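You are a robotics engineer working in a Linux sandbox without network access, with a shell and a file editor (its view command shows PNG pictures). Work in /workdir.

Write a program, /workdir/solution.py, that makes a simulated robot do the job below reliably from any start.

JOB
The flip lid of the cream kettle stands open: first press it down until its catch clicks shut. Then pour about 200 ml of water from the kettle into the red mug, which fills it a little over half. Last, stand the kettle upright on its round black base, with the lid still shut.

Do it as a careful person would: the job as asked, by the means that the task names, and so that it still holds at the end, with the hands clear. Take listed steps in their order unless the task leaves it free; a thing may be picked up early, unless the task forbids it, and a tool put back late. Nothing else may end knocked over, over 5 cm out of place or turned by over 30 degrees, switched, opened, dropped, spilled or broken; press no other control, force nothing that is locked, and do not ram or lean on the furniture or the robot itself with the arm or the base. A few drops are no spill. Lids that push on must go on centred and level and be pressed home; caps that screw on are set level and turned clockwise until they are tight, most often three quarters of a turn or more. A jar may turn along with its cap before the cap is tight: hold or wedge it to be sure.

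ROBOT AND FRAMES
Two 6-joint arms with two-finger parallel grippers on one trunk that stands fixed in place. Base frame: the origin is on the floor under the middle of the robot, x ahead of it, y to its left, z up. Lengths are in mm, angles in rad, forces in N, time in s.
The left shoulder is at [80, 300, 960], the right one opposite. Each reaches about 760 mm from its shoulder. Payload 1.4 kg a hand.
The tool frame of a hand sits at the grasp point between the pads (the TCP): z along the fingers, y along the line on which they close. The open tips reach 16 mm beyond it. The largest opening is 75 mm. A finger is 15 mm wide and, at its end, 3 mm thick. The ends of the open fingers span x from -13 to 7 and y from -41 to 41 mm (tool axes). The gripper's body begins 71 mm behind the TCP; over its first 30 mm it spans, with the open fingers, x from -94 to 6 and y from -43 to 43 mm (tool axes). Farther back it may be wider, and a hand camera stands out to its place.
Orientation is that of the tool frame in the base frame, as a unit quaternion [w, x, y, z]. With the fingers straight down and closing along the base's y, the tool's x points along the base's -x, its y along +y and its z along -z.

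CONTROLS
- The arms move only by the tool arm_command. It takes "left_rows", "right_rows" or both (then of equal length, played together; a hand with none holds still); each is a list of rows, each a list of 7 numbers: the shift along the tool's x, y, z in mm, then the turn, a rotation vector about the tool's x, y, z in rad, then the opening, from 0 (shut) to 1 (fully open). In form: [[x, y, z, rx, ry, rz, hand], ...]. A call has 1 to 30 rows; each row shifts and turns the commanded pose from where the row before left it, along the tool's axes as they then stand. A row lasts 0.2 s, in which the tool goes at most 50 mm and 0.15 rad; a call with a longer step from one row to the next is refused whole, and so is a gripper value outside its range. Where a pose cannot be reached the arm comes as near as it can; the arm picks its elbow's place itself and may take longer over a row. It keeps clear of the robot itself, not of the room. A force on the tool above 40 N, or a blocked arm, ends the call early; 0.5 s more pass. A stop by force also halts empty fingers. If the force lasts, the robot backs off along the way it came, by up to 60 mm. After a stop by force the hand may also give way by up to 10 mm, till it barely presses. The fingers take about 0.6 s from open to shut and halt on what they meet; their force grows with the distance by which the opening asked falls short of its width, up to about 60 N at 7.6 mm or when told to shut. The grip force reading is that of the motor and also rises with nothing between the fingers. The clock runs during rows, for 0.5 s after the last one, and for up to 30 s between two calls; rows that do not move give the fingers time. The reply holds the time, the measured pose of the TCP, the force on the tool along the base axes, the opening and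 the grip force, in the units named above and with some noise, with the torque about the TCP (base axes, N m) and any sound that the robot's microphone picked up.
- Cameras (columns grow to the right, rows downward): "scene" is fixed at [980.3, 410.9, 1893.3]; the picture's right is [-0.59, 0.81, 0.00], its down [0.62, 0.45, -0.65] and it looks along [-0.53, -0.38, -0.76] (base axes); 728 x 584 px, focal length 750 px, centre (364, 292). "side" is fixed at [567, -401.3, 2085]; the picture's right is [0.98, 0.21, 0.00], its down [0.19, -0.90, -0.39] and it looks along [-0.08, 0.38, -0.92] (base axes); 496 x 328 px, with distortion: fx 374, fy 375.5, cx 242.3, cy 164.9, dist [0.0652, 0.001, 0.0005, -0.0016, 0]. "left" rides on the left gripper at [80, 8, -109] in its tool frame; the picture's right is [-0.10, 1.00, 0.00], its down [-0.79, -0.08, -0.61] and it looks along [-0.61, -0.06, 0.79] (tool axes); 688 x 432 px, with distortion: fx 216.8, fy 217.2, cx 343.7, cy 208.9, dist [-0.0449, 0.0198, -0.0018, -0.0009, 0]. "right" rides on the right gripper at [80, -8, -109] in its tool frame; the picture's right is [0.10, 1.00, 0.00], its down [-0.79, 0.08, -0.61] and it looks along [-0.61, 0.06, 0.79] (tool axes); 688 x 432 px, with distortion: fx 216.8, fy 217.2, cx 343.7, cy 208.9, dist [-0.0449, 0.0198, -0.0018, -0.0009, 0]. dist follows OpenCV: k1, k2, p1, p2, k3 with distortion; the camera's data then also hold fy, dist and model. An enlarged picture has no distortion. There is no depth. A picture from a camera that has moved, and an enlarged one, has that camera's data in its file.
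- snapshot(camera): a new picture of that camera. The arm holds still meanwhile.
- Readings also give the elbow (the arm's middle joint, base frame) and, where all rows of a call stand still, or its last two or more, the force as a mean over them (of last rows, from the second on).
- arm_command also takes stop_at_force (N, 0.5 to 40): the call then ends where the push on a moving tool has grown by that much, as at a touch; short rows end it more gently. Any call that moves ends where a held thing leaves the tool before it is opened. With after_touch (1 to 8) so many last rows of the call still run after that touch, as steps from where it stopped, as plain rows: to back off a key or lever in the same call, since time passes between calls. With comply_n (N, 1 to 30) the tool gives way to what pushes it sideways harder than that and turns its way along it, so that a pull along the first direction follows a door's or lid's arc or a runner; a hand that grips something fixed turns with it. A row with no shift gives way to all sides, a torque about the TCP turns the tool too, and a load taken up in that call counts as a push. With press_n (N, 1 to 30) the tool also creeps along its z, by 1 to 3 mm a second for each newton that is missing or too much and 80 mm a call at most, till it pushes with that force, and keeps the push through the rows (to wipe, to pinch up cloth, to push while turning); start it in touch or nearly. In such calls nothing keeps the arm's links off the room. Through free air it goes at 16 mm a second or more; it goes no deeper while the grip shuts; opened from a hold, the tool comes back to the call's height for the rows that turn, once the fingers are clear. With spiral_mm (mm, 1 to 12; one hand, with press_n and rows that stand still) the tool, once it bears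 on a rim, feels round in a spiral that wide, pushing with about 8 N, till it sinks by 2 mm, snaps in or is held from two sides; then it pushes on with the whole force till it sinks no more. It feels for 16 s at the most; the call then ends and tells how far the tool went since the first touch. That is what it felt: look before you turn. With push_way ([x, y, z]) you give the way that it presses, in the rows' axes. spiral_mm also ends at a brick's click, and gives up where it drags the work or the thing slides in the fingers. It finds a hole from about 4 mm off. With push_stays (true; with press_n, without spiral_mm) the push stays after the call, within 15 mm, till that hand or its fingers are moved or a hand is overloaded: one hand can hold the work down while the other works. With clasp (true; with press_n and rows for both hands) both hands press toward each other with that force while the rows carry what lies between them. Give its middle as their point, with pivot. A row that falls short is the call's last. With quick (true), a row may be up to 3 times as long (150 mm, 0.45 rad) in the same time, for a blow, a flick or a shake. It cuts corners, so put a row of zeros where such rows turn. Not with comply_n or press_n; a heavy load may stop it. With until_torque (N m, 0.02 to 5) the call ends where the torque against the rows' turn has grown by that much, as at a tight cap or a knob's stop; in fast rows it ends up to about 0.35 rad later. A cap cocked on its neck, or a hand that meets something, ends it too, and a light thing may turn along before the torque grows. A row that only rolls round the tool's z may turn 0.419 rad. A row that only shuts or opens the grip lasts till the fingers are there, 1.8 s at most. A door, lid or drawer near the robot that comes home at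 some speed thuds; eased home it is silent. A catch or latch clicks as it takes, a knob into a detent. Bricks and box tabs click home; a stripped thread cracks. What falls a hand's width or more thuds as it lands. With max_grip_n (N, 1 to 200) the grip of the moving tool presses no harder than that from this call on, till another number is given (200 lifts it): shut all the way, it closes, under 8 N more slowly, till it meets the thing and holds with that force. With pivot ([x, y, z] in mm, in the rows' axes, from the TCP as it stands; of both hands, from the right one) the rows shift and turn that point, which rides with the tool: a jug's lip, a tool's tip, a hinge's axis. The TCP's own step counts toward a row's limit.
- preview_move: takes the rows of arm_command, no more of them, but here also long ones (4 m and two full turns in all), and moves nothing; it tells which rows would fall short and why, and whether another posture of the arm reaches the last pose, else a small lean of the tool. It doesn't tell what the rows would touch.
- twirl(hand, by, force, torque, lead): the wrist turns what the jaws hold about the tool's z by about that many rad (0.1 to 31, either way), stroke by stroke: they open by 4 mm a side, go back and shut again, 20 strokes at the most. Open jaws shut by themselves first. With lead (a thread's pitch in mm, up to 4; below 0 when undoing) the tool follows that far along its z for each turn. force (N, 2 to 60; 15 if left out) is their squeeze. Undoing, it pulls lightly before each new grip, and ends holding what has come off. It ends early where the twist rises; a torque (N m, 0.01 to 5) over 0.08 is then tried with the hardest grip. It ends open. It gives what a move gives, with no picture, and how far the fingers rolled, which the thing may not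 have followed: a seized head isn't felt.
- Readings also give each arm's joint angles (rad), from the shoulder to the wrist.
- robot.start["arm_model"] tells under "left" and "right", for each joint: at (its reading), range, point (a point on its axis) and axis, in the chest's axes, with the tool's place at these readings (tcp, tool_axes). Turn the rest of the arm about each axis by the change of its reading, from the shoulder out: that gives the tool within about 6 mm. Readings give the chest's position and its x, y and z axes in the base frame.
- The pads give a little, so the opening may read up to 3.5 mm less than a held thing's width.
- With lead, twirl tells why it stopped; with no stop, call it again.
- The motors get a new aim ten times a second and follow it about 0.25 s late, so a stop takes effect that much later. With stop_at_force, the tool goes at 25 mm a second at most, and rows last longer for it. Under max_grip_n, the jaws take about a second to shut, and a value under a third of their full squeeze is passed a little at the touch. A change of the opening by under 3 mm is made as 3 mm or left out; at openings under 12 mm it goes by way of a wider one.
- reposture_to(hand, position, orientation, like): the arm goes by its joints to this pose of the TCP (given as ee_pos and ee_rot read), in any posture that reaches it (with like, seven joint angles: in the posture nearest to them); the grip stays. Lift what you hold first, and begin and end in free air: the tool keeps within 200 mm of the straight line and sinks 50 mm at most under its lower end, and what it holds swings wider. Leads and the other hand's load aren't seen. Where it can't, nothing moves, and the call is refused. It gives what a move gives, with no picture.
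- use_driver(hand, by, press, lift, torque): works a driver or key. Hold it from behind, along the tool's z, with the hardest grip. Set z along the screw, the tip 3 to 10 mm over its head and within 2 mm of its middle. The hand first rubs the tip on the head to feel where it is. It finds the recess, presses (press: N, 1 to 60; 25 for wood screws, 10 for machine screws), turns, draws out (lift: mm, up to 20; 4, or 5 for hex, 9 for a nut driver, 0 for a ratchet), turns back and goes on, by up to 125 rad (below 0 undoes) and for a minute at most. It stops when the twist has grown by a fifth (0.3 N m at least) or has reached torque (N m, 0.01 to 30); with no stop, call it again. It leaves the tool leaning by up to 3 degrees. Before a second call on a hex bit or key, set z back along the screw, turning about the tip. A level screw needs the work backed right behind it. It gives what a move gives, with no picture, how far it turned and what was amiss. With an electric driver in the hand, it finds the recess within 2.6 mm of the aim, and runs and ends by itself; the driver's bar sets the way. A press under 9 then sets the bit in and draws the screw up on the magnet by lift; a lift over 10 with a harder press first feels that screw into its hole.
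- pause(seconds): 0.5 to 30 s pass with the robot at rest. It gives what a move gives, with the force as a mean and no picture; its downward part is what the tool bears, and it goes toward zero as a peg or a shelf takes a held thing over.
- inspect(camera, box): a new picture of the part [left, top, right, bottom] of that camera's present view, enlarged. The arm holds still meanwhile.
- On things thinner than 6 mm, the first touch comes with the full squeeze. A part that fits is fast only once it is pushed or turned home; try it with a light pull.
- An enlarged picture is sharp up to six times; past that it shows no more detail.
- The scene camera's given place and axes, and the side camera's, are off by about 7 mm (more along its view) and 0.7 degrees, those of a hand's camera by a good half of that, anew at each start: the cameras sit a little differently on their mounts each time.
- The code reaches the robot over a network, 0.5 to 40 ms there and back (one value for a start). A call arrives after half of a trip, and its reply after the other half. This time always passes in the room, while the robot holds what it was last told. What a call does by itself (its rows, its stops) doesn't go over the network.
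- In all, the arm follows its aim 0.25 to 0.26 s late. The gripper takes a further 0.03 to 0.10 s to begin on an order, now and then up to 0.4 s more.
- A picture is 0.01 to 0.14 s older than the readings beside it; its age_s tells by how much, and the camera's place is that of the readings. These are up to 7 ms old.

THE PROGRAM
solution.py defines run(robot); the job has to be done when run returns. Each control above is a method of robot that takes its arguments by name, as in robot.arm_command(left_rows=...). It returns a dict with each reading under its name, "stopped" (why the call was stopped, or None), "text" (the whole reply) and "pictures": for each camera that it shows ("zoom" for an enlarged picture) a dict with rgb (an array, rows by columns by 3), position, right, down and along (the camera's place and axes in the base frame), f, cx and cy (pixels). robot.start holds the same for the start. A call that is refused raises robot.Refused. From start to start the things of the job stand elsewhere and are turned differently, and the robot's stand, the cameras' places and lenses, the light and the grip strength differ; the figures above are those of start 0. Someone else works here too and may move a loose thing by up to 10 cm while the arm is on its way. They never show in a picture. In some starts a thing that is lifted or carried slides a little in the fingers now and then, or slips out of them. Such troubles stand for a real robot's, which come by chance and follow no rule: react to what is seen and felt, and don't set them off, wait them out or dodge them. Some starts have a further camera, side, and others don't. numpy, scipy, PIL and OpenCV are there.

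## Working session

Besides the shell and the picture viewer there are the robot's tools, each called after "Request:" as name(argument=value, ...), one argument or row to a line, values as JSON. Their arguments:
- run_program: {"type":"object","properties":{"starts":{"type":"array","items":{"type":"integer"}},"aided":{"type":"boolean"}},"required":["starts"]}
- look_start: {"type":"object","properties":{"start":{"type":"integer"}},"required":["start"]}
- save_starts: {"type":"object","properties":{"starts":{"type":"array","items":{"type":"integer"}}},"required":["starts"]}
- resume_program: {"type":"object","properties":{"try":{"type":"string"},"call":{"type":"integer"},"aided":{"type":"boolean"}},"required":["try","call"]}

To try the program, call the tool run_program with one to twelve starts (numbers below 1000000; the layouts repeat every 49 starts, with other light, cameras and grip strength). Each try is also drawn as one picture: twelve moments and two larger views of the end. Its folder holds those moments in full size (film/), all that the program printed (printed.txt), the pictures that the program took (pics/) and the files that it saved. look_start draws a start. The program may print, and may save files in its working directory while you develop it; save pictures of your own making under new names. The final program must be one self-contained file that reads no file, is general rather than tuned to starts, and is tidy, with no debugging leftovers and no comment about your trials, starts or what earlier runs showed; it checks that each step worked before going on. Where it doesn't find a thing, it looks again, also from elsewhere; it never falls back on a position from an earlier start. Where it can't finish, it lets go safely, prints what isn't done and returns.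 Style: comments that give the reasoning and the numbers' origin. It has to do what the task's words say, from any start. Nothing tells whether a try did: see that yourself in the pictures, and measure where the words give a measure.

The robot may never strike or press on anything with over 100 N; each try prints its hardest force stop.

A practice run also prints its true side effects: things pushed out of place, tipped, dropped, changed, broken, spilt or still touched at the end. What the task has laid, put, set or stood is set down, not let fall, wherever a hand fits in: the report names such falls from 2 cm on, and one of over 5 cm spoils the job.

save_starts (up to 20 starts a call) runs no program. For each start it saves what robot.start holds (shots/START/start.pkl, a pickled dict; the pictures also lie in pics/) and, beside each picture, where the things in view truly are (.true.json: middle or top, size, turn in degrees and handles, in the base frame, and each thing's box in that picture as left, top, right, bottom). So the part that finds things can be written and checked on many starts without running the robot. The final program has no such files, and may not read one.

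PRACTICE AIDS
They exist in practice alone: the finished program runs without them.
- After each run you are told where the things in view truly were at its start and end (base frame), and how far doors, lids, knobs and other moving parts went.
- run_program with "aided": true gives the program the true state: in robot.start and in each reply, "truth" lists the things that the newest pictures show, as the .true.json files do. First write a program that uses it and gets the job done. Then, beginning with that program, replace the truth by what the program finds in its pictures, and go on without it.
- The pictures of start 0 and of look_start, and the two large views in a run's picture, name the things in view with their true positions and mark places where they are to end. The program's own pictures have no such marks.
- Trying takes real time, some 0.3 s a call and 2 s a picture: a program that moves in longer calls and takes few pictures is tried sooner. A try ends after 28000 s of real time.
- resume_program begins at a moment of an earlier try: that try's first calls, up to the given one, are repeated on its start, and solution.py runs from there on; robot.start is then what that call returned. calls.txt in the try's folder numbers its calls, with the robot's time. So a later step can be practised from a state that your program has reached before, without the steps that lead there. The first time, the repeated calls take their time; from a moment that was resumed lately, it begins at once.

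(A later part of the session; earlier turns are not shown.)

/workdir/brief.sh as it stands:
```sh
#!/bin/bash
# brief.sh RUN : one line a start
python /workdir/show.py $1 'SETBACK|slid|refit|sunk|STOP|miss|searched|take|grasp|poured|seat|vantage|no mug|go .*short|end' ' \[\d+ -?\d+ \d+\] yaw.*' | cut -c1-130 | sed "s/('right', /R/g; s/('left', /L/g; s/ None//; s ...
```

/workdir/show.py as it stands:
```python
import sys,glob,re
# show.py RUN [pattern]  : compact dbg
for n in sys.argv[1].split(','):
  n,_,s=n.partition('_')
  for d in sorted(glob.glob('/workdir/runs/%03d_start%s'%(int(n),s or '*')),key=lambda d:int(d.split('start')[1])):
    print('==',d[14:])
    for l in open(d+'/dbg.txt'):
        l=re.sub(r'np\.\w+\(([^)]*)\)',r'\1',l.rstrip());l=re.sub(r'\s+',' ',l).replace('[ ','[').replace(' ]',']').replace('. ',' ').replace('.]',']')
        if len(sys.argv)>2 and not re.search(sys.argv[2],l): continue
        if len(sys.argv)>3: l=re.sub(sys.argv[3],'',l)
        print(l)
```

Request:
run_program(
  starts=[37,34,36,49,50,52,53,59,60,61],
)

```text
start 37: the program ran to its end; ended at 228 s after 253 calls; force stops 0; side effects: none; picture: runs/036_start37/film.png
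truly, at the start (base frame, mm): kettle lid middle [471.0, -26.0, 1186.0], turned to 81.8 degrees (shut 0.0, open 82.0); kettle middle [492.0, -31.0, 1028.0], turned 164.0 degrees; mug middle [518.0, -231.0, 977.0], turned 5.0 degrees; kettle base middle [513.0, 230.0, 941.0], turned 42.0 degrees; kettle switch middle [495.0, 68.0, 952.0], turned to 0.0 degrees (shut 0.0, open 14.0); assembly bench third drawer middle [506.0, 250.0, 762.0], slid to 0.0 (shut 0.0, open 379.0); bench sponge middle [600.0, -400.0, 945.0]; cordless drill pack right latch middle [525.0, 621.0, 1000.0], turned to -0.0 degrees (shut 0.0, open 8.0); battery pack middle [492.0, 644.0, 966.0], turned 138.0 degrees; assembly bench fourth drawer middle [506.0, -350.0, 762.0], slid to 0.0 (shut 0.0, open 379.0); cartridge fuse middle [660.0, -360.0, 941.0], turned -106.0 degrees
truly, at the end (base frame, mm): kettle lid middle [515.0, 231.0, 1145.0], turned to -0.0 degrees (shut 0.0, open 82.0); kettle middle [517.0, 203.0, 1044.0], turned -83.0 degrees; mug middle [518.0, -231.0, 977.0], turned 5.0 degrees; kettle base middle [514.0, 232.0, 941.0], turned 42.0 degrees; kettle switch middle [425.0, 167.0, 968.0], turned to 0.0 degrees (shut 0.0, open 14.0)
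truly, parts that move: kettle lid turns from 0 (shut) to 82 (open) degrees: 81.8 at the start, -0 to 81.8 on the way, -0 at the end; kettle switch turns from 0 (shut) to 14 (open) degrees: 0 at the start, 0 to 0 on the way, 0 at the end; assembly bench third drawer slides from 0 (shut) to 379 (open) mm: 0 at the start, 0 to 0 on the way, 0 at the end; cordless drill pack right latch turns from 0 (shut) to 8 (open) degrees: -0 at the start, -0 to -0 on the way, -0 at the end; assembly bench fourth drawer slides from 0 (shut) to 379 (open) mm: 0 at the start, 0 to 0 on the way, 0 at the end; drilling jig clamp turns from 0 (shut) to 90 (open) degrees: -0 at the start, -0 to -0 on the way, -0 at the end; drilling jig wing screw turns from 0 (shut) to 1440 (open) degrees: 0 at the start, 0 to 0 on the way, 0 at the end; fuse tester test button slides from 0 (shut) to 5 (open) mm: -0 at the start, -0 to -0 on the way, -0 at the end
Done: the mug holds about 195 ml.

start 34: the program ran to its end; ended at 269 s after 318 calls; force stops 0; side effects: none; picture: runs/036_start34/film.png
truly, at the start (base frame, mm): kettle lid middle [580.0, 16.0, 1186.0], turned to 81.8 degrees (shut 0.0, open 82.0); kettle middle [582.0, 38.0, 1028.0], turned -96.0 degrees; mug middle [538.0, -232.0, 977.0], turned -162.0 degrees; kettle base middle [545.0, 323.0, 941.0], turned 3.0 degrees; kettle switch middle [483.0, 24.0, 952.0], turned to 0.0 degrees (shut 0.0, open 14.0); assembly bench third drawer middle [556.0, 300.0, 762.0], slid to 0.0 (shut 0.0, open 379.0); bench sponge middle [650.0, -350.0, 945.0]
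truly, at the end (base frame, mm): kettle lid middle [546.0, 322.0, 1145.0], turned to -0.0 degrees (shut 0.0, open 82.0); kettle middle [565.0, 301.0, 1044.0], turned -48.0 degrees; mug middle [538.0, -232.0, 977.0], turned -162.0 degrees; kettle base middle [545.0, 323.0, 941.0], turned 3.0 degrees; kettle switch middle [510.0, 218.0, 968.0], turned to 0.0 degrees (shut 0.0, open 14.0)
truly, parts that move: kettle lid turns from 0 (shut) to 82 (open) degrees: 81.8 at the start, -0 to 81.8 on the way, -0 at the end; kettle switch turns from 0 (shut) to 14 (open) degrees: 0 at the start, 0 to 0 on the way, 0 at the end; assembly bench third drawer slides from 0 (shut) to 379 (open) mm: 0 at the start, 0 to 0 on the way, 0 at the end; drilling jig clamp turns from 0 (shut) to 90 (open) degrees: -0 at the start, -0 to -0 on the way, -0 at the end; assembly bench fourth drawer slides from 0 (shut) to 379 (open) mm: 0 at the start, 0 to 0 on the way, 0 at the end; fuse tester test button slides from 0 (shut) to 5 (open) mm: -0 at the start, -0 to -0 on the way, -0 at the end; drilling jig wing screw turns from 0 (shut) to 1440 (open) degrees: 0 at the start, 0 to 0 on the way, 0 at the end; flange jig left bolt turns from 0 (shut) to 720 (open) degrees: 0 at the start, 0 to 0 on the way, 0 at the end
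Done: the mug holds about 201 ml.

start 36: the program ran to its end; ended at 222 s after 249 calls; force stops 0; side effects: none; picture: runs/036_start36/film.png
truly, at the start (base frame, mm): kettle lid middle [545.0, -43.0, 1186.0], turned to 81.8 degrees (shut 0.0, open 82.0); kettle middle [567.0, -44.0, 1028.0], turned 177.0 degrees; mug middle [455.0, -223.0, 977.0], turned -39.0 degrees; kettle base middle [559.0, 200.0, 941.0], turned 1.0 degrees; brass nipple middle [550.0, 378.0, 758.0], turned -90.0 degrees; brass elbow middle [563.0, 308.0, 746.0], turned -90.0 degrees; assembly bench fourth drawer middle [606.0, -350.0, 762.0], slid to 0.0 (shut 0.0, open 379.0); assembly bench third drawer middle [606.0, 250.0, 762.0], slid to 0.0 (shut 0.0, open 379.0); kettle switch middle [548.0, 54.0, 952.0], turned to 0.0 degrees (shut 0.0, open 14.0); combination spanner middle [680.0, -284.0, 732.0], turned 0.0 degrees; combination spanner middle [680.0, -346.0, 732.0], turned 0.0 degrees; bench sponge middle [700.0, -400.0, 945.0]; combination spanner middle [680.0, -222.0, 732.0], turned 0.0 degrees; combination spanner middle [680.0, -408.0, 732.0], turned 0.0 degrees; combination spanner middle [680.0, -470.0, 732.0], turned 0.0 degrees
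truly, at the end (base frame, mm): kettle lid middle [564.0, 198.0, 1145.0], turned to -0.0 degrees (shut 0.0, open 82.0); kettle middle [566.0, 170.0, 1044.0], turned -84.0 degrees; mug middle [455.0, -223.0, 977.0], turned -39.0 degrees; kettle base middle [559.0, 200.0, 941.0], turned 1.0 degrees; kettle switch middle [473.0, 136.0, 968.0], turned to 0.0 degrees (shut 0.0, open 14.0)
truly, parts that move: kettle lid turns from 0 (shut) to 82 (open) degrees: 81.8 at the start, -0 to 81.8 on the way, -0 at the end; assembly bench fourth drawer slides from 0 (shut) to 379 (open) mm: 0 at the start, 0 to 0 on the way, 0 at the end; assembly bench third drawer slides from 0 (shut) to 379 (open) mm: 0 at the start, 0 to 0 on the way, 0 at the end; kettle switch turns from 0 (shut) to 14 (open) degrees: 0 at the start, 0 to 0 on the way, 0 at the end; drilling jig clamp turns from 0 (shut) to 90 (open) degrees: -0 at the start, -0 to -0 on the way, -0 at the end; fuse tester test button slides from 0 (shut) to 5 (open) mm: -0 at the start, -0 to -0 on the way, -0 at the end; drilling jig wing screw turns from 0 (shut) to 1440 (open) degrees: 0 at the start, 0 to 0 on the way, 0 at the end
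Done: the mug holds about 205 ml.

start 49: the program ran to its end; ended at 218 s after 237 calls; force stops 0; side effects: none; picture: runs/036_start49/film.png
truly, at the start (base frame, mm): kettle lid middle [574.0, 40.0, 1186.0], turned to 81.8 degrees (shut 0.0, open 82.0); kettle middle [596.0, 41.0, 1028.0], turned -178.0 degrees; mug middle [531.0, -262.0, 977.0], turned 15.0 degrees; kettle base middle [539.0, 298.0, 941.0], turned 163.0 degrees; kettle switch middle [568.0, 137.0, 952.0], turned to 0.0 degrees (shut 0.0, open 14.0); assembly bench third drawer middle [556.0, 300.0, 762.0], slid to 0.0 (shut 0.0, open 379.0); bench sponge middle [650.0, -350.0, 945.0]
truly, at the end (base frame, mm): kettle lid middle [542.0, 295.0, 1145.0], turned to -0.0 degrees (shut 0.0, open 82.0); kettle middle [560.0, 273.0, 1044.0], turned -49.0 degrees; mug middle [531.0, -262.0, 977.0], turned 15.0 degrees; kettle base middle [539.0, 298.0, 941.0], turned 163.0 degrees; kettle switch middle [503.0, 192.0, 968.0], turned to 0.0 degrees (shut 0.0, open 14.0)
truly, parts that move: kettle lid turns from 0 (shut) to 82 (open) degrees: 81.8 at the start, -0 to 81.8 on the way, -0 at the end; kettle switch turns from 0 (shut) to 14 (open) degrees: 0 at the start, 0 to 0 on the way, 0 at the end; assembly bench third drawer slides from 0 (shut) to 379 (open) mm: 0 at the start, 0 to 0 on the way, 0 at the end; drilling jig clamp turns from 0 (shut) to 90 (open) degrees: -0 at the start, -0 to -0 on the way, -0 at the end; drilling jig wing screw turns from 0 (shut) to 1440 (open) degrees: 0 at the start, 0 to 0 on the way, 0 at the end; fuse tester test button slides from 0 (shut) to 5 (open) mm: -0 at the start, -0 to -0 on the way, -0 at the end; assembly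 bench fourth drawer slides from 0 (shut) to 379 (open) mm: 0 at the start, 0 to 0 on the way, 0 at the end; flange jig left bolt turns from 0 (shut) to 720 (open) degrees: 0 at the start, 0 to 0 on the way, 0 at the end
Done: the mug holds about 200 ml.

start 50: the program ran to its end; ended at 267 s after 286 calls; force stops 0; side effects: none; picture: runs/036_start50/film.png
truly, at the start (base frame, mm): kettle lid middle [506.0, -98.0, 1186.0], turned to 81.8 degrees (shut 0.0, open 82.0); kettle middle [527.0, -103.0, 1028.0], turned 164.0 degrees; mug middle [600.0, -304.0, 977.0], turned 138.0 degrees; kettle base middle [549.0, 141.0, 941.0], turned -131.0 degrees; battery pack middle [542.0, 544.0, 966.0], turned 138.0 degrees; cordless drill pack right latch middle [575.0, 521.0, 1000.0], turned to -0.0 degrees (shut 0.0, open 8.0); kettle switch middle [531.0, -4.0, 952.0], turned to 0.0 degrees (shut 0.0, open 14.0); assembly bench third drawer middle [556.0, 150.0, 762.0], slid to 0.0 (shut 0.0, open 379.0); assembly bench fourth drawer middle [556.0, -450.0, 762.0], slid to 0.0 (shut 0.0, open 379.0); bench sponge middle [650.0, -500.0, 945.0]
truly, at the end (base frame, mm): kettle lid middle [555.0, 142.0, 1145.0], turned to -0.0 degrees (shut 0.0, open 82.0); kettle middle [566.0, 116.0, 1044.0], turned -65.0 degrees; mug middle [593.0, -324.0, 977.0], turned 166.0 degrees; kettle base middle [550.0, 141.0, 941.0], turned -131.0 degrees; kettle switch middle [489.0, 54.0, 968.0], turned to 0.0 degrees (shut 0.0, open 14.0)
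truly, parts that move: kettle lid turns from 0 (shut) to 82 (open) degrees: 81.8 at the start, -0 to 81.8 on the way, -0 at the end; cordless drill pack right latch turns from 0 (shut) to 8 (open) degrees: -0 at the start, -0 to -0 on the way, -0 at the end; kettle switch turns from 0 (shut) to 14 (open) degrees: 0 at the start, 0 to 0 on the way, 0 at the end; assembly bench third drawer slides from 0 (shut) to 379 (open) mm: 0 at the start, 0 to 0 on the way, 0 at the end; assembly bench fourth drawer slides from 0 (shut) to 379 (open) mm: 0 at the start, 0 to 0 on the way, 0 at the end; drilling jig clamp turns from 0 (shut) to 90 (open) degrees: -0 at the start, -0 to -0 on the way, -0 at the end; drilling jig wing screw turns from 0 (shut) to 1440 (open) degrees: 0 at the start, 0 to 0 on the way, 0 at the end; fuse tester test button slides from 0 (shut) to 5 (open) mm: -0 at the start, -0 to -0 on the way, -0 at the end
Trouble with pouring: no camera can see into the mug
Done: the mug holds about 200 ml.

start 52: the program ran to its end; ended at 261 s after 323 calls; force stops 0; side effects: none; picture: runs/036_start52/film.png
truly, at the start (base frame, mm): kettle lid middle [655.0, -59.0, 1186.0], turned to 81.8 degrees (shut 0.0, open 82.0); kettle middle [633.0, -61.0, 1028.0], turned 5.0 degrees; mug middle [426.0, -212.0, 977.0], turned -83.0 degrees; kettle base middle [585.0, 187.0, 942.0], turned 48.0 degrees; battery pack middle [542.0, 594.0, 966.0], turned 138.0 degrees; assembly bench third drawer middle [556.0, 200.0, 762.0], slid to 0.0 (shut 0.0, open 379.0); cordless drill pack right latch middle [575.0, 571.0, 1000.0], turned to -0.0 degrees (shut 0.0, open 8.0); bench sponge middle [650.0, -450.0, 945.0]; assembly bench fourth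 drawer middle [556.0, -400.0, 762.0], slid to 0.0 (shut 0.0, open 379.0)
truly, at the end (base frame, mm): kettle lid middle [587.0, 182.0, 1146.0], turned to -0.0 degrees (shut 0.0, open 82.0); kettle middle [574.0, 158.0, 1044.0], turned -119.0 degrees; mug middle [426.0, -212.0, 977.0], turned -83.0 degrees; kettle base middle [585.0, 187.0, 942.0], turned 48.0 degrees; kettle switch middle [478.0, 184.0, 968.0], turned to 0.0 degrees (shut 0.0, open 14.0)
truly, parts that move: kettle lid turns from 0 (shut) to 82 (open) degrees: 81.8 at the start, -0 to 81.8 on the way, -0 at the end; assembly bench third drawer slides from 0 (shut) to 379 (open) mm: 0 at the start, 0 to 0 on the way, 0 at the end; cordless drill pack right latch turns from 0 (shut) to 8 (open) degrees: -0 at the start, -0 to -0 on the way, -0 at the end; assembly bench fourth drawer slides from 0 (shut) to 379 (open) mm: 0 at the start, 0 to 0 on the way, 0 at the end; kettle switch turns from 0 (shut) to 14 (open) degrees: 0 at the start, 0 to 0 on the way, 0 at the end; drilling jig clamp turns from 0 (shut) to 90 (open) degrees: -0 at the start, -0 to -0 on the way, -0 at the end; drilling jig wing screw turns from 0 (shut) to 1440 (open) degrees: 0 at the start, 0 to 0 on the way, 0 at the end; fuse tester test button slides from 0 (shut) to 5 (open) mm: -0 at the start, -0 to -0 on the way, -0 at the end
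Done: the mug holds about 198 ml.

start 53: the program ran to its end; ended at 230 s after 251 calls; force stops 0; side effects: none; picture: runs/036_start53/film.png
truly, at the start (base frame, mm): kettle lid middle [471.0, -2.0, 1186.0], turned to 81.8 degrees (shut 0.0, open 82.0); kettle middle [492.0, 2.0, 1028.0], turned -171.0 degrees; mug middle [549.0, -230.0, 977.0], turned 164.0 degrees; kettle base middle [724.0, 254.0, 941.0], turned 72.0 degrees; kettle switch middle [453.0, 94.0, 952.0], turned to 0.0 degrees (shut 0.0, open 14.0); assembly bench third drawer middle [556.0, 300.0, 762.0], slid to 0.0 (shut 0.0, open 379.0); bench sponge middle [650.0, -350.0, 945.0]; assembly bench fourth drawer middle [556.0, -300.0, 762.0], slid to 0.0 (shut 0.0, open 379.0)
truly, at the end (base frame, mm): kettle lid middle [728.0, 248.0, 1145.0], turned to -0.0 degrees (shut 0.0, open 82.0); kettle middle [713.0, 224.0, 1044.0], turned -123.0 degrees; mug middle [549.0, -230.0, 977.0], turned 164.0 degrees; kettle base middle [728.0, 252.0, 941.0], turned 73.0 degrees; kettle switch middle [619.0, 257.0, 968.0], turned to 0.0 degrees (shut 0.0, open 14.0)
truly, parts that move: kettle lid turns from 0 (shut) to 82 (open) degrees: 81.8 at the start, -0 to 81.8 on the way, -0 at the end; kettle switch turns from 0 (shut) to 14 (open) degrees: 0 at the start, 0 to 0 on the way, 0 at the end; assembly bench third drawer slides from 0 (shut) to 379 (open) mm: 0 at the start, 0 to 0 on the way, 0 at the end; assembly bench fourth drawer slides from 0 (shut) to 379 (open) mm: 0 at the start, 0 to 0 on the way, 0 at the end; drilling jig clamp turns from 0 (shut) to 90 (open) degrees: -0 at the start, -0 to -0 on the way, -0 at the end; fuse tester test button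 slides from 0 (shut) to 5 (open) mm: -0 at the start, -0 to -0 on the way, -0 at the end; flange jig front bolt turns from 0 (shut) to 720 (open) degrees: 0 at the start, 0 to 0 on the way, 0 at the end; flange jig left bolt turns from 0 (shut) to 720 (open) degrees: 0 at the start, 0 to 0 on the way, 0 at the end
Done: the mug holds about 192 ml.

start 59: the program ran to its end; ended at 188 s after 212 calls; force stops 0; side effects: none; picture: runs/036_start59/film.png
truly, at the start (base frame, mm): kettle lid middle [682.0, -46.0, 1186.0], turned to 81.8 degrees (shut 0.0, open 82.0); kettle middle [682.0, -24.0, 1028.0], turned -92.0 degrees; mug middle [509.0, -310.0, 977.0], turned -60.0 degrees; kettle base middle [459.0, 179.0, 941.0], turned -40.0 degrees; battery pack middle [542.0, 594.0, 966.0], turned 138.0 degrees; assembly bench third drawer middle [556.0, 200.0, 762.0], slid to 0.0 (shut 0.0, open 379.0); cordless drill pack right latch middle [575.0, 571.0, 1000.0], turned to -0.0 degrees (shut 0.0, open 8.0); bench sponge middle [650.0, -450.0, 945.0]; assembly bench fourth drawer middle [556.0, -400.0, 762.0], slid to 0.0 (shut 0.0, open 379.0)
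truly, at the end (base frame, mm): kettle lid middle [464.0, 180.0, 1145.0], turned to -0.0 degrees (shut 0.0, open 82.0); kettle middle [482.0, 158.0, 1044.0], turned -49.0 degrees; mug middle [509.0, -310.0, 977.0], turned -60.0 degrees; kettle base middle [459.0, 179.0, 941.0], turned -40.0 degrees; kettle switch middle [425.0, 77.0, 968.0], turned to 0.0 degrees (shut 0.0, open 14.0)
truly, parts that move: kettle lid turns from 0 (shut) to 82 (open) degrees: 81.8 at the start, -0 to 81.8 on the way, -0 at the end; assembly bench third drawer slides from 0 (shut) to 379 (open) mm: 0 at the start, 0 to 0 on the way, 0 at the end; cordless drill pack right latch turns from 0 (shut) to 8 (open) degrees: -0 at the start, -0 to -0 on the way, -0 at the end; assembly bench fourth drawer slides from 0 (shut) to 379 (open) mm: 0 at the start, 0 to 0 on the way, 0 at the end; kettle switch turns from 0 (shut) to 14 (open) degrees: 0 at the start, 0 to 0 on the way, 0 at the end; drilling jig clamp turns from 0 (shut) to 90 (open) degrees: -0 at the start, -0 to -0 on the way, -0 at the end; fuse tester test button slides from 0 (shut) to 5 (open) mm: -0 at the start, -0 to -0 on the way, -0 at the end; drilling jig wing screw turns from 0 (shut) to 1440 (open) degrees: 0 at the start, 0 to 0 on the way, 0 at the end
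Done: the mug holds about 202 ml.

start 60: the program ran to its end; ended at 259 s after 307 calls; force stops 0; side effects: none; picture: runs/036_start60/film.png
truly, at the start (base frame, mm): kettle lid middle [584.0, 43.0, 1186.0], turned to 81.8 degrees (shut 0.0, open 82.0); kettle middle [604.0, 33.0, 1028.0], turned 151.0 degrees; mug middle [586.0, -296.0, 977.0], turned -121.0 degrees; kettle base middle [562.0, 294.0, 941.0], turned -28.0 degrees; brass elbow middle [613.0, 358.0, 746.0], turned -90.0 degrees; brass nipple middle [600.0, 428.0, 758.0], turned -90.0 degrees; assembly bench fourth drawer middle [656.0, -300.0, 762.0], slid to 0.0 (shut 0.0, open 379.0); assembly bench third drawer middle [656.0, 300.0, 762.0], slid to 0.0 (shut 0.0, open 379.0); kettle switch middle [630.0, 129.0, 952.0], turned to 0.0 degrees (shut 0.0, open 14.0); bench sponge middle [750.0, -350.0, 945.0]
truly, at the end (base frame, mm): kettle lid middle [564.0, 289.0, 1145.0], turned to -0.0 degrees (shut 0.0, open 82.0); kettle middle [574.0, 263.0, 1044.0], turned -69.0 degrees; mug middle [586.0, -296.0, 977.0], turned -121.0 degrees; kettle base middle [562.0, 294.0, 941.0], turned -28.0 degrees; kettle switch middle [492.0, 206.0, 968.0], turned to 0.0 degrees (shut 0.0, open 14.0)
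truly, parts that move: kettle lid turns from 0 (shut) to 82 (open) degrees: 81.8 at the start, -0 to 81.8 on the way, -0 at the end; assembly bench fourth drawer slides from 0 (shut) to 379 (open) mm: 0 at the start, 0 to 0 on the way, 0 at the end; assembly bench third drawer slides from 0 (shut) to 379 (open) mm: 0 at the start, 0 to 0 on the way, 0 at the end; kettle switch turns from 0 (shut) to 14 (open) degrees: 0 at the start, 0 to 0 on the way, 0 at the end; drilling jig clamp turns from 0 (shut) to 90 (open) degrees: -0 at the start, -0 to -0 on the way, -0 at the end; fuse tester test button slides from 0 (shut) to 5 (open) mm: -0 at the start, -0 to -0 on the way, -0 at the end; impact driver spindle turns from 0 (shut) to 360 (open) degrees: -0 at the start, -0 to -0 on the way, -0 at the end
Done: the mug holds about 202 ml.

start 61: the program ran to its end; ended at 209 s after 240 calls; force stops 0; side effects: none; picture: runs/036_start61/film.png
truly, at the start (base frame, mm): kettle lid middle [671.0, -116.0, 1186.0], turned to 81.8 degrees (shut 0.0, open 82.0); kettle middle [649.0, -114.0, 1028.0], turned -7.0 degrees; mug middle [566.0, -324.0, 977.0], turned -157.0 degrees; kettle base middle [487.0, 112.0, 941.0], turned 26.0 degrees; battery pack middle [542.0, 544.0, 966.0], turned 138.0 degrees; cordless drill pack right latch middle [575.0, 521.0, 1000.0], turned to -0.0 degrees (shut 0.0, open 8.0); assembly bench third drawer middle [556.0, 150.0, 762.0], slid to 0.0 (shut 0.0, open 379.0); assembly bench fourth drawer middle [556.0, -450.0, 762.0], slid to 0.0 (shut 0.0, open 379.0); bench sponge middle [650.0, -500.0, 945.0]
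truly, at the end (base frame, mm): kettle lid middle [492.0, 114.0, 1145.0], turned to -0.0 degrees (shut 0.0, open 82.0); kettle middle [509.0, 93.0, 1044.0], turned -50.0 degrees; mug middle [566.0, -324.0, 977.0], turned -156.0 degrees; kettle base middle [487.0, 112.0, 941.0], turned 26.0 degrees
truly, parts that move: kettle lid turns from 0 (shut) to 82 (open) degrees: 81.8 at the start, -0 to 81.8 on the way, -0 at the end; cordless drill pack right latch turns from 0 (shut) to 8 (open) degrees: -0 at the start, -0 to -0 on the way, -0 at the end; assembly bench third drawer slides from 0 (shut) to 379 (open) mm: 0 at the start, 0 to 0 on the way, 0 at the end; assembly bench fourth drawer slides from 0 (shut) to 379 (open) mm: 0 at the start, 0 to 0 on the way, 0 at the end; kettle switch turns from 0 (shut) to 14 (open) degrees: 0 at the start, 0 to 0 on the way, 0 at the end; drilling jig clamp turns from 0 (shut) to 90 (open) degrees: -0 at the start, -0 to -0 on the way, -0 at the end; drilling jig wing screw turns from 0 (shut) to 1440 (open) degrees: 0 at the start, 0 to 0 on the way, 0 at the end; fuse tester test button slides from 0 (shut) to 5 (open) mm: -0 at the start, -0 to -0 on the way, -0 at the end
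Done: the mug holds about 195 ml.
```

```bash
cd /workdir && ls && wc -l src/*.py && ./brief.sh 36 | cut -c1-220 | head -150
```

```text
brief.sh
build.py
dev
mont.py
pics
runs
shots
show.py
solution.py
src
start0
summ.py
t.py
v
   93 src/a_geom.py
  117 src/b_arm.py
   95 src/c_shapes.py
  227 src/d_vision.py
   31 src/e_room.py
  255 src/f_world.py
  141 src/g_motion.py
  762 src/h_job.py
 1721 total
== 036_start34|miss left mug [45 0.47 0.8]|take R1) 1.00 False|w 20.4 slid -7|poured scene 201 201|seat [139.1 695.7 -109.3]|miss right kettle [136 0.46 7.89]|searched right kettle True [527 -5]|miss scene kettle [270 0.
== 036_start36|take R1) x R15, 50)|take R1) -1.61 R-10, 20)|take R1) 0.61 False|w 20.3 slid -4|poured scene 205 205|seat [240.7 584.9 -119.6]|miss scene kettle [251 0.73 36.65]|seat [16.6 0.2 -3.3]|seated? [16.1 0.3 -5.4
== 036_start37|take R1) x|take R-1) 0.96 False|w 20.5 slid -2|take R1) x L-85, 80)|take R1) 1.00 False|w 20.2 slid -2|poured scene 195 195|seat [158.6 609.8 -115.8]|seat [-4.2 -11.1 1.6]|seated? [-3.1 -8.4 0.2] lean 1.1 
== 036_start49|take R1) x L-55, 70)|take R1) 1.00 False|w 20.6 slid -4|poured scene 200 196|seat [177 700.5 -121.1]|take L1) 1.00 False|w 20.0 slid -8|seat [29.5 307.1 15.9]|seat [-0.2 1.3 2.8]|seated? [0.7 1.3 3.1] lean
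== 036_start50|take R1) x R5, 70)|take R1) 0.54 False|go right spread 0.3 short 0 [[33.0, 105.0], [32.0, 44.0]]|w 20.2 slid -9|miss right kettle [144 0.21 0.68]|searched right kettle True [437 -443]|miss scene kettle [24
== 036_start52|take R1) x R40, -60)|take R1) 1.00 False|w 20.4 slid -3|poured side 0 0|sunk side 0.0 197.95960708432682|sunk side 0.0 197.95960708432682|sunk side 0.0 197.95960708432682|poured side 198 203|seat [281.2 55
== 036_start53|take R1) x L-80, 65)|take R1) 1.00 False|w 20.4 slid -4|poured scene 192 192|seat [302.8 640.4 -109.1]|take L1) 0.81 False|w 20.4 slid 9|take L1) 0.51 False|w 20.4 slid -1|seat [208.7 268.7 16.1]|miss scen
== 036_start59|take R1) 1.00 False|w 20.5 slid 4|miss scene kettle [254 0.67 52.06]|vantage 139 18|poured left 202 202|seat [119 614 -114.3]|miss scene kettle [309 0.67 41.74]|seat [14.9 -7 -0.4]|seated? [18.7 0.1 -4.8] 
== 036_start60|take R1) x R5, 45)|take R1) x R35, 15)|take R1) x R10, 35)|take R1) 1.00 False|w 20.2 slid -2|poured scene 202 202|seat [127.7 704.9 -111.8]|take L1) 1.00 False|w 20.5 slid 10|take L1) 0.70 False|w 20.2 sl
== 036_start61|take R1) x R65, -90)|take R1) -0.10 R15, -35)|take R1) 0.61 False|w 20.3 slid -2|poured scene 195 192|seat [79.8 543.8 -112.9]|seat [10.8 -2.8 4.4]|miss side kettle [248 0.49 7.54]|seated? [10.8 -5.6 -1.3]
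```

```bash
cd /workdir && cat src/a_geom.py src/b_arm.py src/c_shapes.py
```

```text
from copy import copy
from itertools import product

import cv2
import numpy as np
from scipy.spatial.transform import Rotation

DEG = np.pi / 180
BENCH = 930.0  # height of the bench top


# ---------------------------------------------------------------- poses (4 x 4, mm)

def turn(vector):
    return Rotation.from_rotvec(vector).as_matrix()


def turn_of(matrix):
    return Rotation.from_matrix(matrix).as_rotvec()


def rx(a):
    c, s = np.cos(a), np.sin(a)
    return np.array([[1, 0, 0], [0, c, -s], [0, s, c]])


def ry(a):
    c, s = np.cos(a), np.sin(a)
    return np.array([[c, 0, s], [0, 1, 0], [-s, 0, c]])


def rz(a):
    c, s = np.cos(a), np.sin(a)
    return np.array([[c, -s, 0], [s, c, 0], [0, 0, 1]])


def pose(rotation=np.eye(3), at=(0, 0, 0)):
    result = np.eye(4)
    result[:3, :3], result[:3, 3] = rotation, at
    return result


def shift(x, y, z):
    return pose(at=(x, y, z))


def inverse(p):
    return pose(p[:3, :3].T, -p[:3, :3].T @ p[:3, 3])


def apply(p, points):
    return np.asarray(points, float) @ p[:3, :3].T + p[:3, 3]


def norm(v):
    return np.linalg.norm(v, axis=-1)


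def unit(v):
    return v / np.maximum(norm(v), 1e-9)[..., None]


def wrap(angle):
    return (angle + np.pi) % (2 * np.pi) - np.pi


def yaw_of(p):
    """Heading of a pose, taken from its y axis so that it also holds for a tipped kettle."""
    return np.arctan2(-p[0, 1], p[1, 1])


def standing(x, y, yaw=0.0, z=BENCH):
    return pose(rz(yaw), (x, y, z))


def raised(p, height):
    return shift(0, 0, height) @ p


def nudged(p, step):
    """A pose shifted by step[:3] and turned about its own origin by step[3:] (base axes)."""
    return pose(turn(step[3:]) @ p[:3, :3], p[:3, 3] + step[:3])


def step_between(a, b):
    return np.r_[b[:3, 3] - a[:3, 3], turn_of(b[:3, :3] @ a[:3, :3].T)]


def frame_along(direction):
    """Three unit rows, the last along the direction."""
    z = unit(direction)
    x = unit(np.cross(z, [0.1, 0.2, 1]))
    return np.array([x, np.cross(z, x), z])

# ---------------------------------------------------------------- the arms
# Link lengths and ranges are those of the robot's arm_model. The joints are, in order:
# swing, shoulder, elbow, wrist pitch, wrist yaw, roll.

HUB = {"left": np.array([60.0, 300, 960]), "right": np.array([60.0, -300, 960])}
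OTHER = {"left": "right", "right": "left"}
LOW = np.array([-2.0, -1.536, 0.3, -1.536, -1.536, -2.059])  # the elbow is straight at 0.24
HIGH = np.array([2.0, 2.059, 3.054, 1.536, 1.536, 2.059])
STIFFNESS = np.array([80.0, 80, 80, 10, 10, 10])  # N m per rad: a load bends each joint by this
UP = np.array([0.0, 0, 1])


def chain(hand, q):
    """Tool poses, joint points and joint axes for any array of joint vectors."""
    q = np.moveaxis(np.asarray(q, float), -1, 0)[..., None]
    out = np.cos(q[0]) * [1, 0, 0] + np.sin(q[0]) * [0, 1, 0]
    side = np.cos(q[0]) * [0, 1, 0] - np.sin(q[0]) * [1, 0, 0]

    def pitched(angle):
        return out * np.cos(angle) - UP * np.sin(angle), out * np.sin(angle) + UP * np.cos(angle)

    shoulder = HUB[hand] + 20 * out
    elbow = shoulder + 264 * pitched(q[1])[1]
    ahead, above = pitched(q[1] + q[2] - np.pi / 2)
    wrist = elbow + 245 * ahead + 60 * above
    ahead, above = pitched(q[1] + q[2] + q[3] - np.pi / 2)
    cross = wrist + 73.9 * ahead
    z = ahead * np.cos(q[4]) + side * np.sin(q[4])
    level = side * np.cos(q[4]) - ahead * np.sin(q[4])
    y = level * np.cos(q[5]) + above * np.sin(q[5])
    x = level * np.sin(q[5]) - above * np.cos(q[5])
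    tool = np.zeros(x.shape[:-1] + (4, 4))
    tool[..., :3, :] = np.stack([x, y, z, cross + 43.7 * x + 166.5 * z], -1)
    tool[..., 3, 3] = 1
    points = np.stack([HUB[hand] + 0 * out, shoulder, elbow, wrist, cross, cross], -2)
    return tool, points, np.stack([UP + 0 * out, side, side, side, above, z], -2)


def tool_at(hand, q):
    return chain(hand, q)[0]


def joints_for(hand, tool):
    """Joint vectors for any array of tool poses, with NaN where the arm is too short."""
    x, y, z, tcp = np.moveaxis(np.asarray(tool)[..., :3, :], -1, 0)
    cross = tcp - 43.7 * x - 166.5 * z - HUB[hand]
    swing = np.arctan2(cross[..., 1], cross[..., 0])
    out = unit(cross * [1, 1, 0])
    pitch = np.arctan2(-z[..., 2], (z * out).sum(-1))
    yaw = np.arcsin(np.clip((z * np.cross(UP, out)).sum(-1), -1, 1))
    above = out * np.sin(pitch)[..., None] + UP * np.cos(pitch)[..., None]
    roll = np.arctan2((y * above).sum(-1), -(x * above).sum(-1))
    far = norm(cross[..., :2]) - 20 - 73.9 * np.cos(pitch)
    high = cross[..., 2] + 73.9 * np.sin(pitch)
    upper, fore = 264, np.hypot(245, 60)
    cosine = (far ** 2 + high ** 2 - upper ** 2 - fore ** 2) / (2 * upper * fore)
    bend = np.arccos(np.where(np.abs(cosine) <= 1, cosine, np.nan))
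    shoulder = np.arctan2(far, high) - np.arctan2(fore * np.sin(bend), upper + fore * cosine)
    elbow = bend + np.arctan2(60, 245)
    return np.stack([swing, shoulder, elbow, pitch - shoulder - elbow + np.pi / 2, yaw, roll], -1)


def slack(q):
    """How far (rad) the tightest joint is from its limit; negative where out of reach.

    A nearly straight elbow has little length left to give: 120 mm of that count as 1 rad."""
    spare = 516 * (1 - np.cos((q[..., 2] - 0.24) / 2)) / 120
    return np.nan_to_num(np.minimum(np.minimum(q - LOW, HIGH - q).min(-1), spare), nan=-9)


def sag(hand, q, point, weight):
    """The angles by which a weight (N) that hangs at a point bends the joints."""
    _, points, axes = chain(hand, q)
    levers = (np.asarray(point)[..., None, :] - points) / 1000
    return (axes * np.cross(levers, -weight * UP)).sum(-1) / STIFFNESS


def aim(heading, pitch, roll=0.0):
    """Tool axes with the fingers along a heading, pitched down; unrolled, the camera is below."""
    return rz(heading) @ ry(pitch) @ rx(roll) @ np.array([[0, 0, 1.0], [0, 1, 0], [-1, 0, 0]])


def camera_mount(hand):
    """The hand camera's right, down and view axes and its place, in the tool frame."""
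    s = 1 if hand == "left" else -1
    along = unit(np.array([-0.61, -0.061 * s, 0.79]))
    right = unit(np.array([-0.1 * s, 1, 0]))
    return pose(np.column_stack([right, np.cross(along, right), along]), (80, 8 * s, -109))


def in_picture(points):
    """For points in a hand camera's frame: whether they lie in the half that the fingers leave."""
    x, y, z = np.moveaxis(points, -1, 0)
    return (np.abs(x) < 1.4 * z) & (y > -0.85 * z) & (y < np.abs(x) - 0.25 * z)


# Balls (x, y, z, radius; tool frame) that cover one shut finger, and the rest of the hand.
FINGER = np.array([[0, 2, 8, 10], [-10, 5, -14, 17], [-12, 10, -45, 22], [-45, 10, -45, 20],
                   [-76, 12, -62, 20]], float)
PALM = np.array([[-20, 22, -86, 28], [-20, -22, -86, 28], [-68, 22, -86, 28], [-68, -22, -86, 28],
                 [-44, 0, -125, 33], [-44, 0, -166, 42], [15, 0, -114, 14], [48, 0, -114, 14],
                 [87, 0, -110, 18]], float)
FINGERS, CAMERA = slice(0, 2 * len(FINGER)), 2 * len(FINGER) + len(PALM) - 1


def arm_balls(hand, q, opening):
    """Centres and radii of the balls round the fingers, the hand and the links."""
    tool, points, _ = chain(hand, q)
    finger = FINGER + [0, 37.5 * opening, 0, 0]
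    own = np.vstack([finger, finger * [1, -1, 1, 1], PALM])
    centres = own[:, :3] @ np.swapaxes(tool[..., :3, :3], -1, -2) + tool[..., None, :3, 3]
    shoulder, elbow, wrist = (points[..., [i], :] for i in (1, 2, 3))
    t = np.linspace(0, 1, 6)[:, None]
    links = [wrist + t * (elbow - wrist), elbow + t[1:] * (shoulder - elbow)]
    return np.concatenate([centres] + links, -2), np.r_[own[:, 3], np.full(11, 48.0)]



# ---------------------------------------------------------------- the things' shapes
# Each shape is a list of four-cornered faces with a paint each; the sizes are the things' own,
# measured along their outlines. Origins are at the middle of the foot, and x points to the handle.

SCENERY, BLACK, STEEL, CREAM, RED, WHITE = range(6)
BRIGHTNESS = np.array([2, 0, 1, 3, 0, 3])  # only the order counts

LID_OPEN = 82 * DEG
HINGE = np.array([61.5, 0, 199])
KNOB = np.array([-14.5, 0, 222])
LIP = np.array([-78.0, 0, 196])
BAR = np.array([125.0, 0, 100])  # where the handle's upright bar is held
MUG_HEIGHT, MUG_BORE, MUG_FLOOR = 95.0, 35.5, 10.5
SEAT = 16.0  # the floor of the base's dish above the bench


def skin(rings, paints):
    """Faces between successive rings of points."""
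    a, b = np.asarray(rings[:-1]), np.asarray(rings[1:])
    faces = np.stack([a, np.roll(a, -1, 1), np.roll(b, -1, 1), b], 2)
    return faces.reshape(-1, 4, 3), np.repeat(np.broadcast_to(paints, len(a)), a.shape[1])


def lathe(profile, angles=np.arange(48) * 7.5 * DEG):
    return np.array([np.c_[r * np.cos(angles), r * np.sin(angles), z + 0 * angles]
                     for r, z in profile])


def tube(path, thick, wide, paint):
    """A handle: an oval section along a path in the x-z plane, with its corners rounded."""
    path = np.asarray(path, float)
    for _ in range(2):
        cuts = np.stack([3 * path[:-1] + path[1:], path[:-1] + 3 * path[1:]], 1) / 4
        path = np.vstack([path[:1], cuts.reshape(-1, 2), path[-1:]])
    c, s = np.cos(np.arange(12) * 30 * DEG), np.sin(np.arange(12) * 30 * DEG)
    return skin([np.c_[x + thick * dz * c, wide * s, z - thick * dx * c]
                 for (x, z), (dx, dz) in zip(path, unit(np.gradient(path, axis=0)))], paint)


def joined(*parts):
    return tuple(np.concatenate(column) for column in zip(*parts))


def lid_pose(angle):
    return pose(ry(angle), HINGE) @ shift(*-HINGE)


def kettle_shape(lid):
    heights = [28, 36.6, 60, 80, 100, 115, 130, 146, 165, 175, 185, 193.4]
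    radii = np.interp(heights, [28, 75, 125, 175, 193.4], [78, 74, 67.9, 62.6, 59.2])
    profile = [(0, 0), (74, 0), (75, 17.3), (78.4, 17.8), *zip(radii, heights),
               (55, 195), (52, 196), (58, 170), (62, 130), (67, 90), (72, 50), (0, 50)]
    # The faces are spaced so that four of them make up the dark level gauge.
    angles = np.interp(np.arange(72), [0, 36, 50, 54, 72], [0, 180, 247.7, 267.3, 360])
    rings = lathe(profile, angles * DEG)
    spout = np.exp(-((angles - 180) / 17.5) ** 2) * np.clip((rings[..., 2] - 158) / 38, 0, 1) ** 1.5
    rings += 18 * spout[..., None] * unit(rings * [1, 1, 0])
    faces, paints = skin(rings, [BLACK] * 2 + [CREAM] * 13 + [STEEL] * 7)
    paints.reshape(-1, 72)[5:11, 50:54] = BLACK
    handle = tube([(74, 37), (124, 50.7), (125.8, 88), (122.8, 151), (113, 183), (60, 179)],
                  10.6, 10.6, BLACK)
    cover = lathe([(0, 193.3), (53, 193.3), (53, 198.3), (57.5, 198.3), (57.5, 201), (40, 201.5),
                   (20, 202), (0, 202)])
    cover[..., 0] = np.maximum(cover[..., 0] - 1, -42.5)  # it is cut straight at the spout
    knob = lathe([(5, 201), (5, 218.4), (9.7, 218.4), (11.7, 221), (11.7, 223), (8.7, 226),
                  (0, 226)], np.arange(16) * 22.5 * DEG) + KNOB * [1, 1, 0]
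    switch = np.array([[(x, w, 25.5), (x, -w, 25.5), (x, -w, 21.2), (x, w, 21.2)]
                       for x, w in ((77, 5), (102, 5), (102, 12.3), (125, 12.3), (125, 0))])
    return joined((faces, paints), handle, skin(switch @ rz(-60 * DEG).T, BLACK),
                  *(skin(apply(lid_pose(lid), part), BLACK) for part in (cover, knob)))


def mug_shape():
    body = lathe([(0, 0), (33.5, 0), (36.5, 4), (39, 16), (39, 40), (39, 65), (38.8, 93.5),
                  (38, 95), (MUG_BORE, 94), (MUG_BORE, 65), (MUG_BORE, 35), (MUG_BORE, MUG_FLOOR),
                  (0, MUG_FLOOR)])
    handle = tube([(39, 25), (57, 29), (71, 47), (71, 70.7), (57, 84.7), (39, 82.7)], 4.4, 7.4, RED)
    return joined(skin(body, [RED] * 6 + [WHITE] * 6), handle)


def base_shape():
    return skin(lathe([(89.5, 0), (89.5, 20), (86.5, 25), (79, 22), (78, SEAT), (40, SEAT),
                       (0, SEAT)]), BLACK)


def fingers_shape(width):
    """The two fingers in the tool frame, from their sections: z, least x, least y, greatest y."""
    sections = [(-60, -93, 2.4, 26.9), (-42, -64, 2.4, 23.3), (-28, -46, 2.4, 17.3),
                (-16, -33, 1.3, 12.1), (-6, -23, 0.5, 9), (2, -16, 0.5, 7.3), (10, -10, 0.7, 6),
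                (16, -5, 0.9, 3.4)]
    return joined(*(skin([[(x, side * (width / 2 + y), z)
                           for x, y in ((x0, y0), (4, y0), (4, y1), (x0, y1))[::side]]
                          for z, x0, y0, y1 in sections], BLACK) for side in (1, -1)))
```

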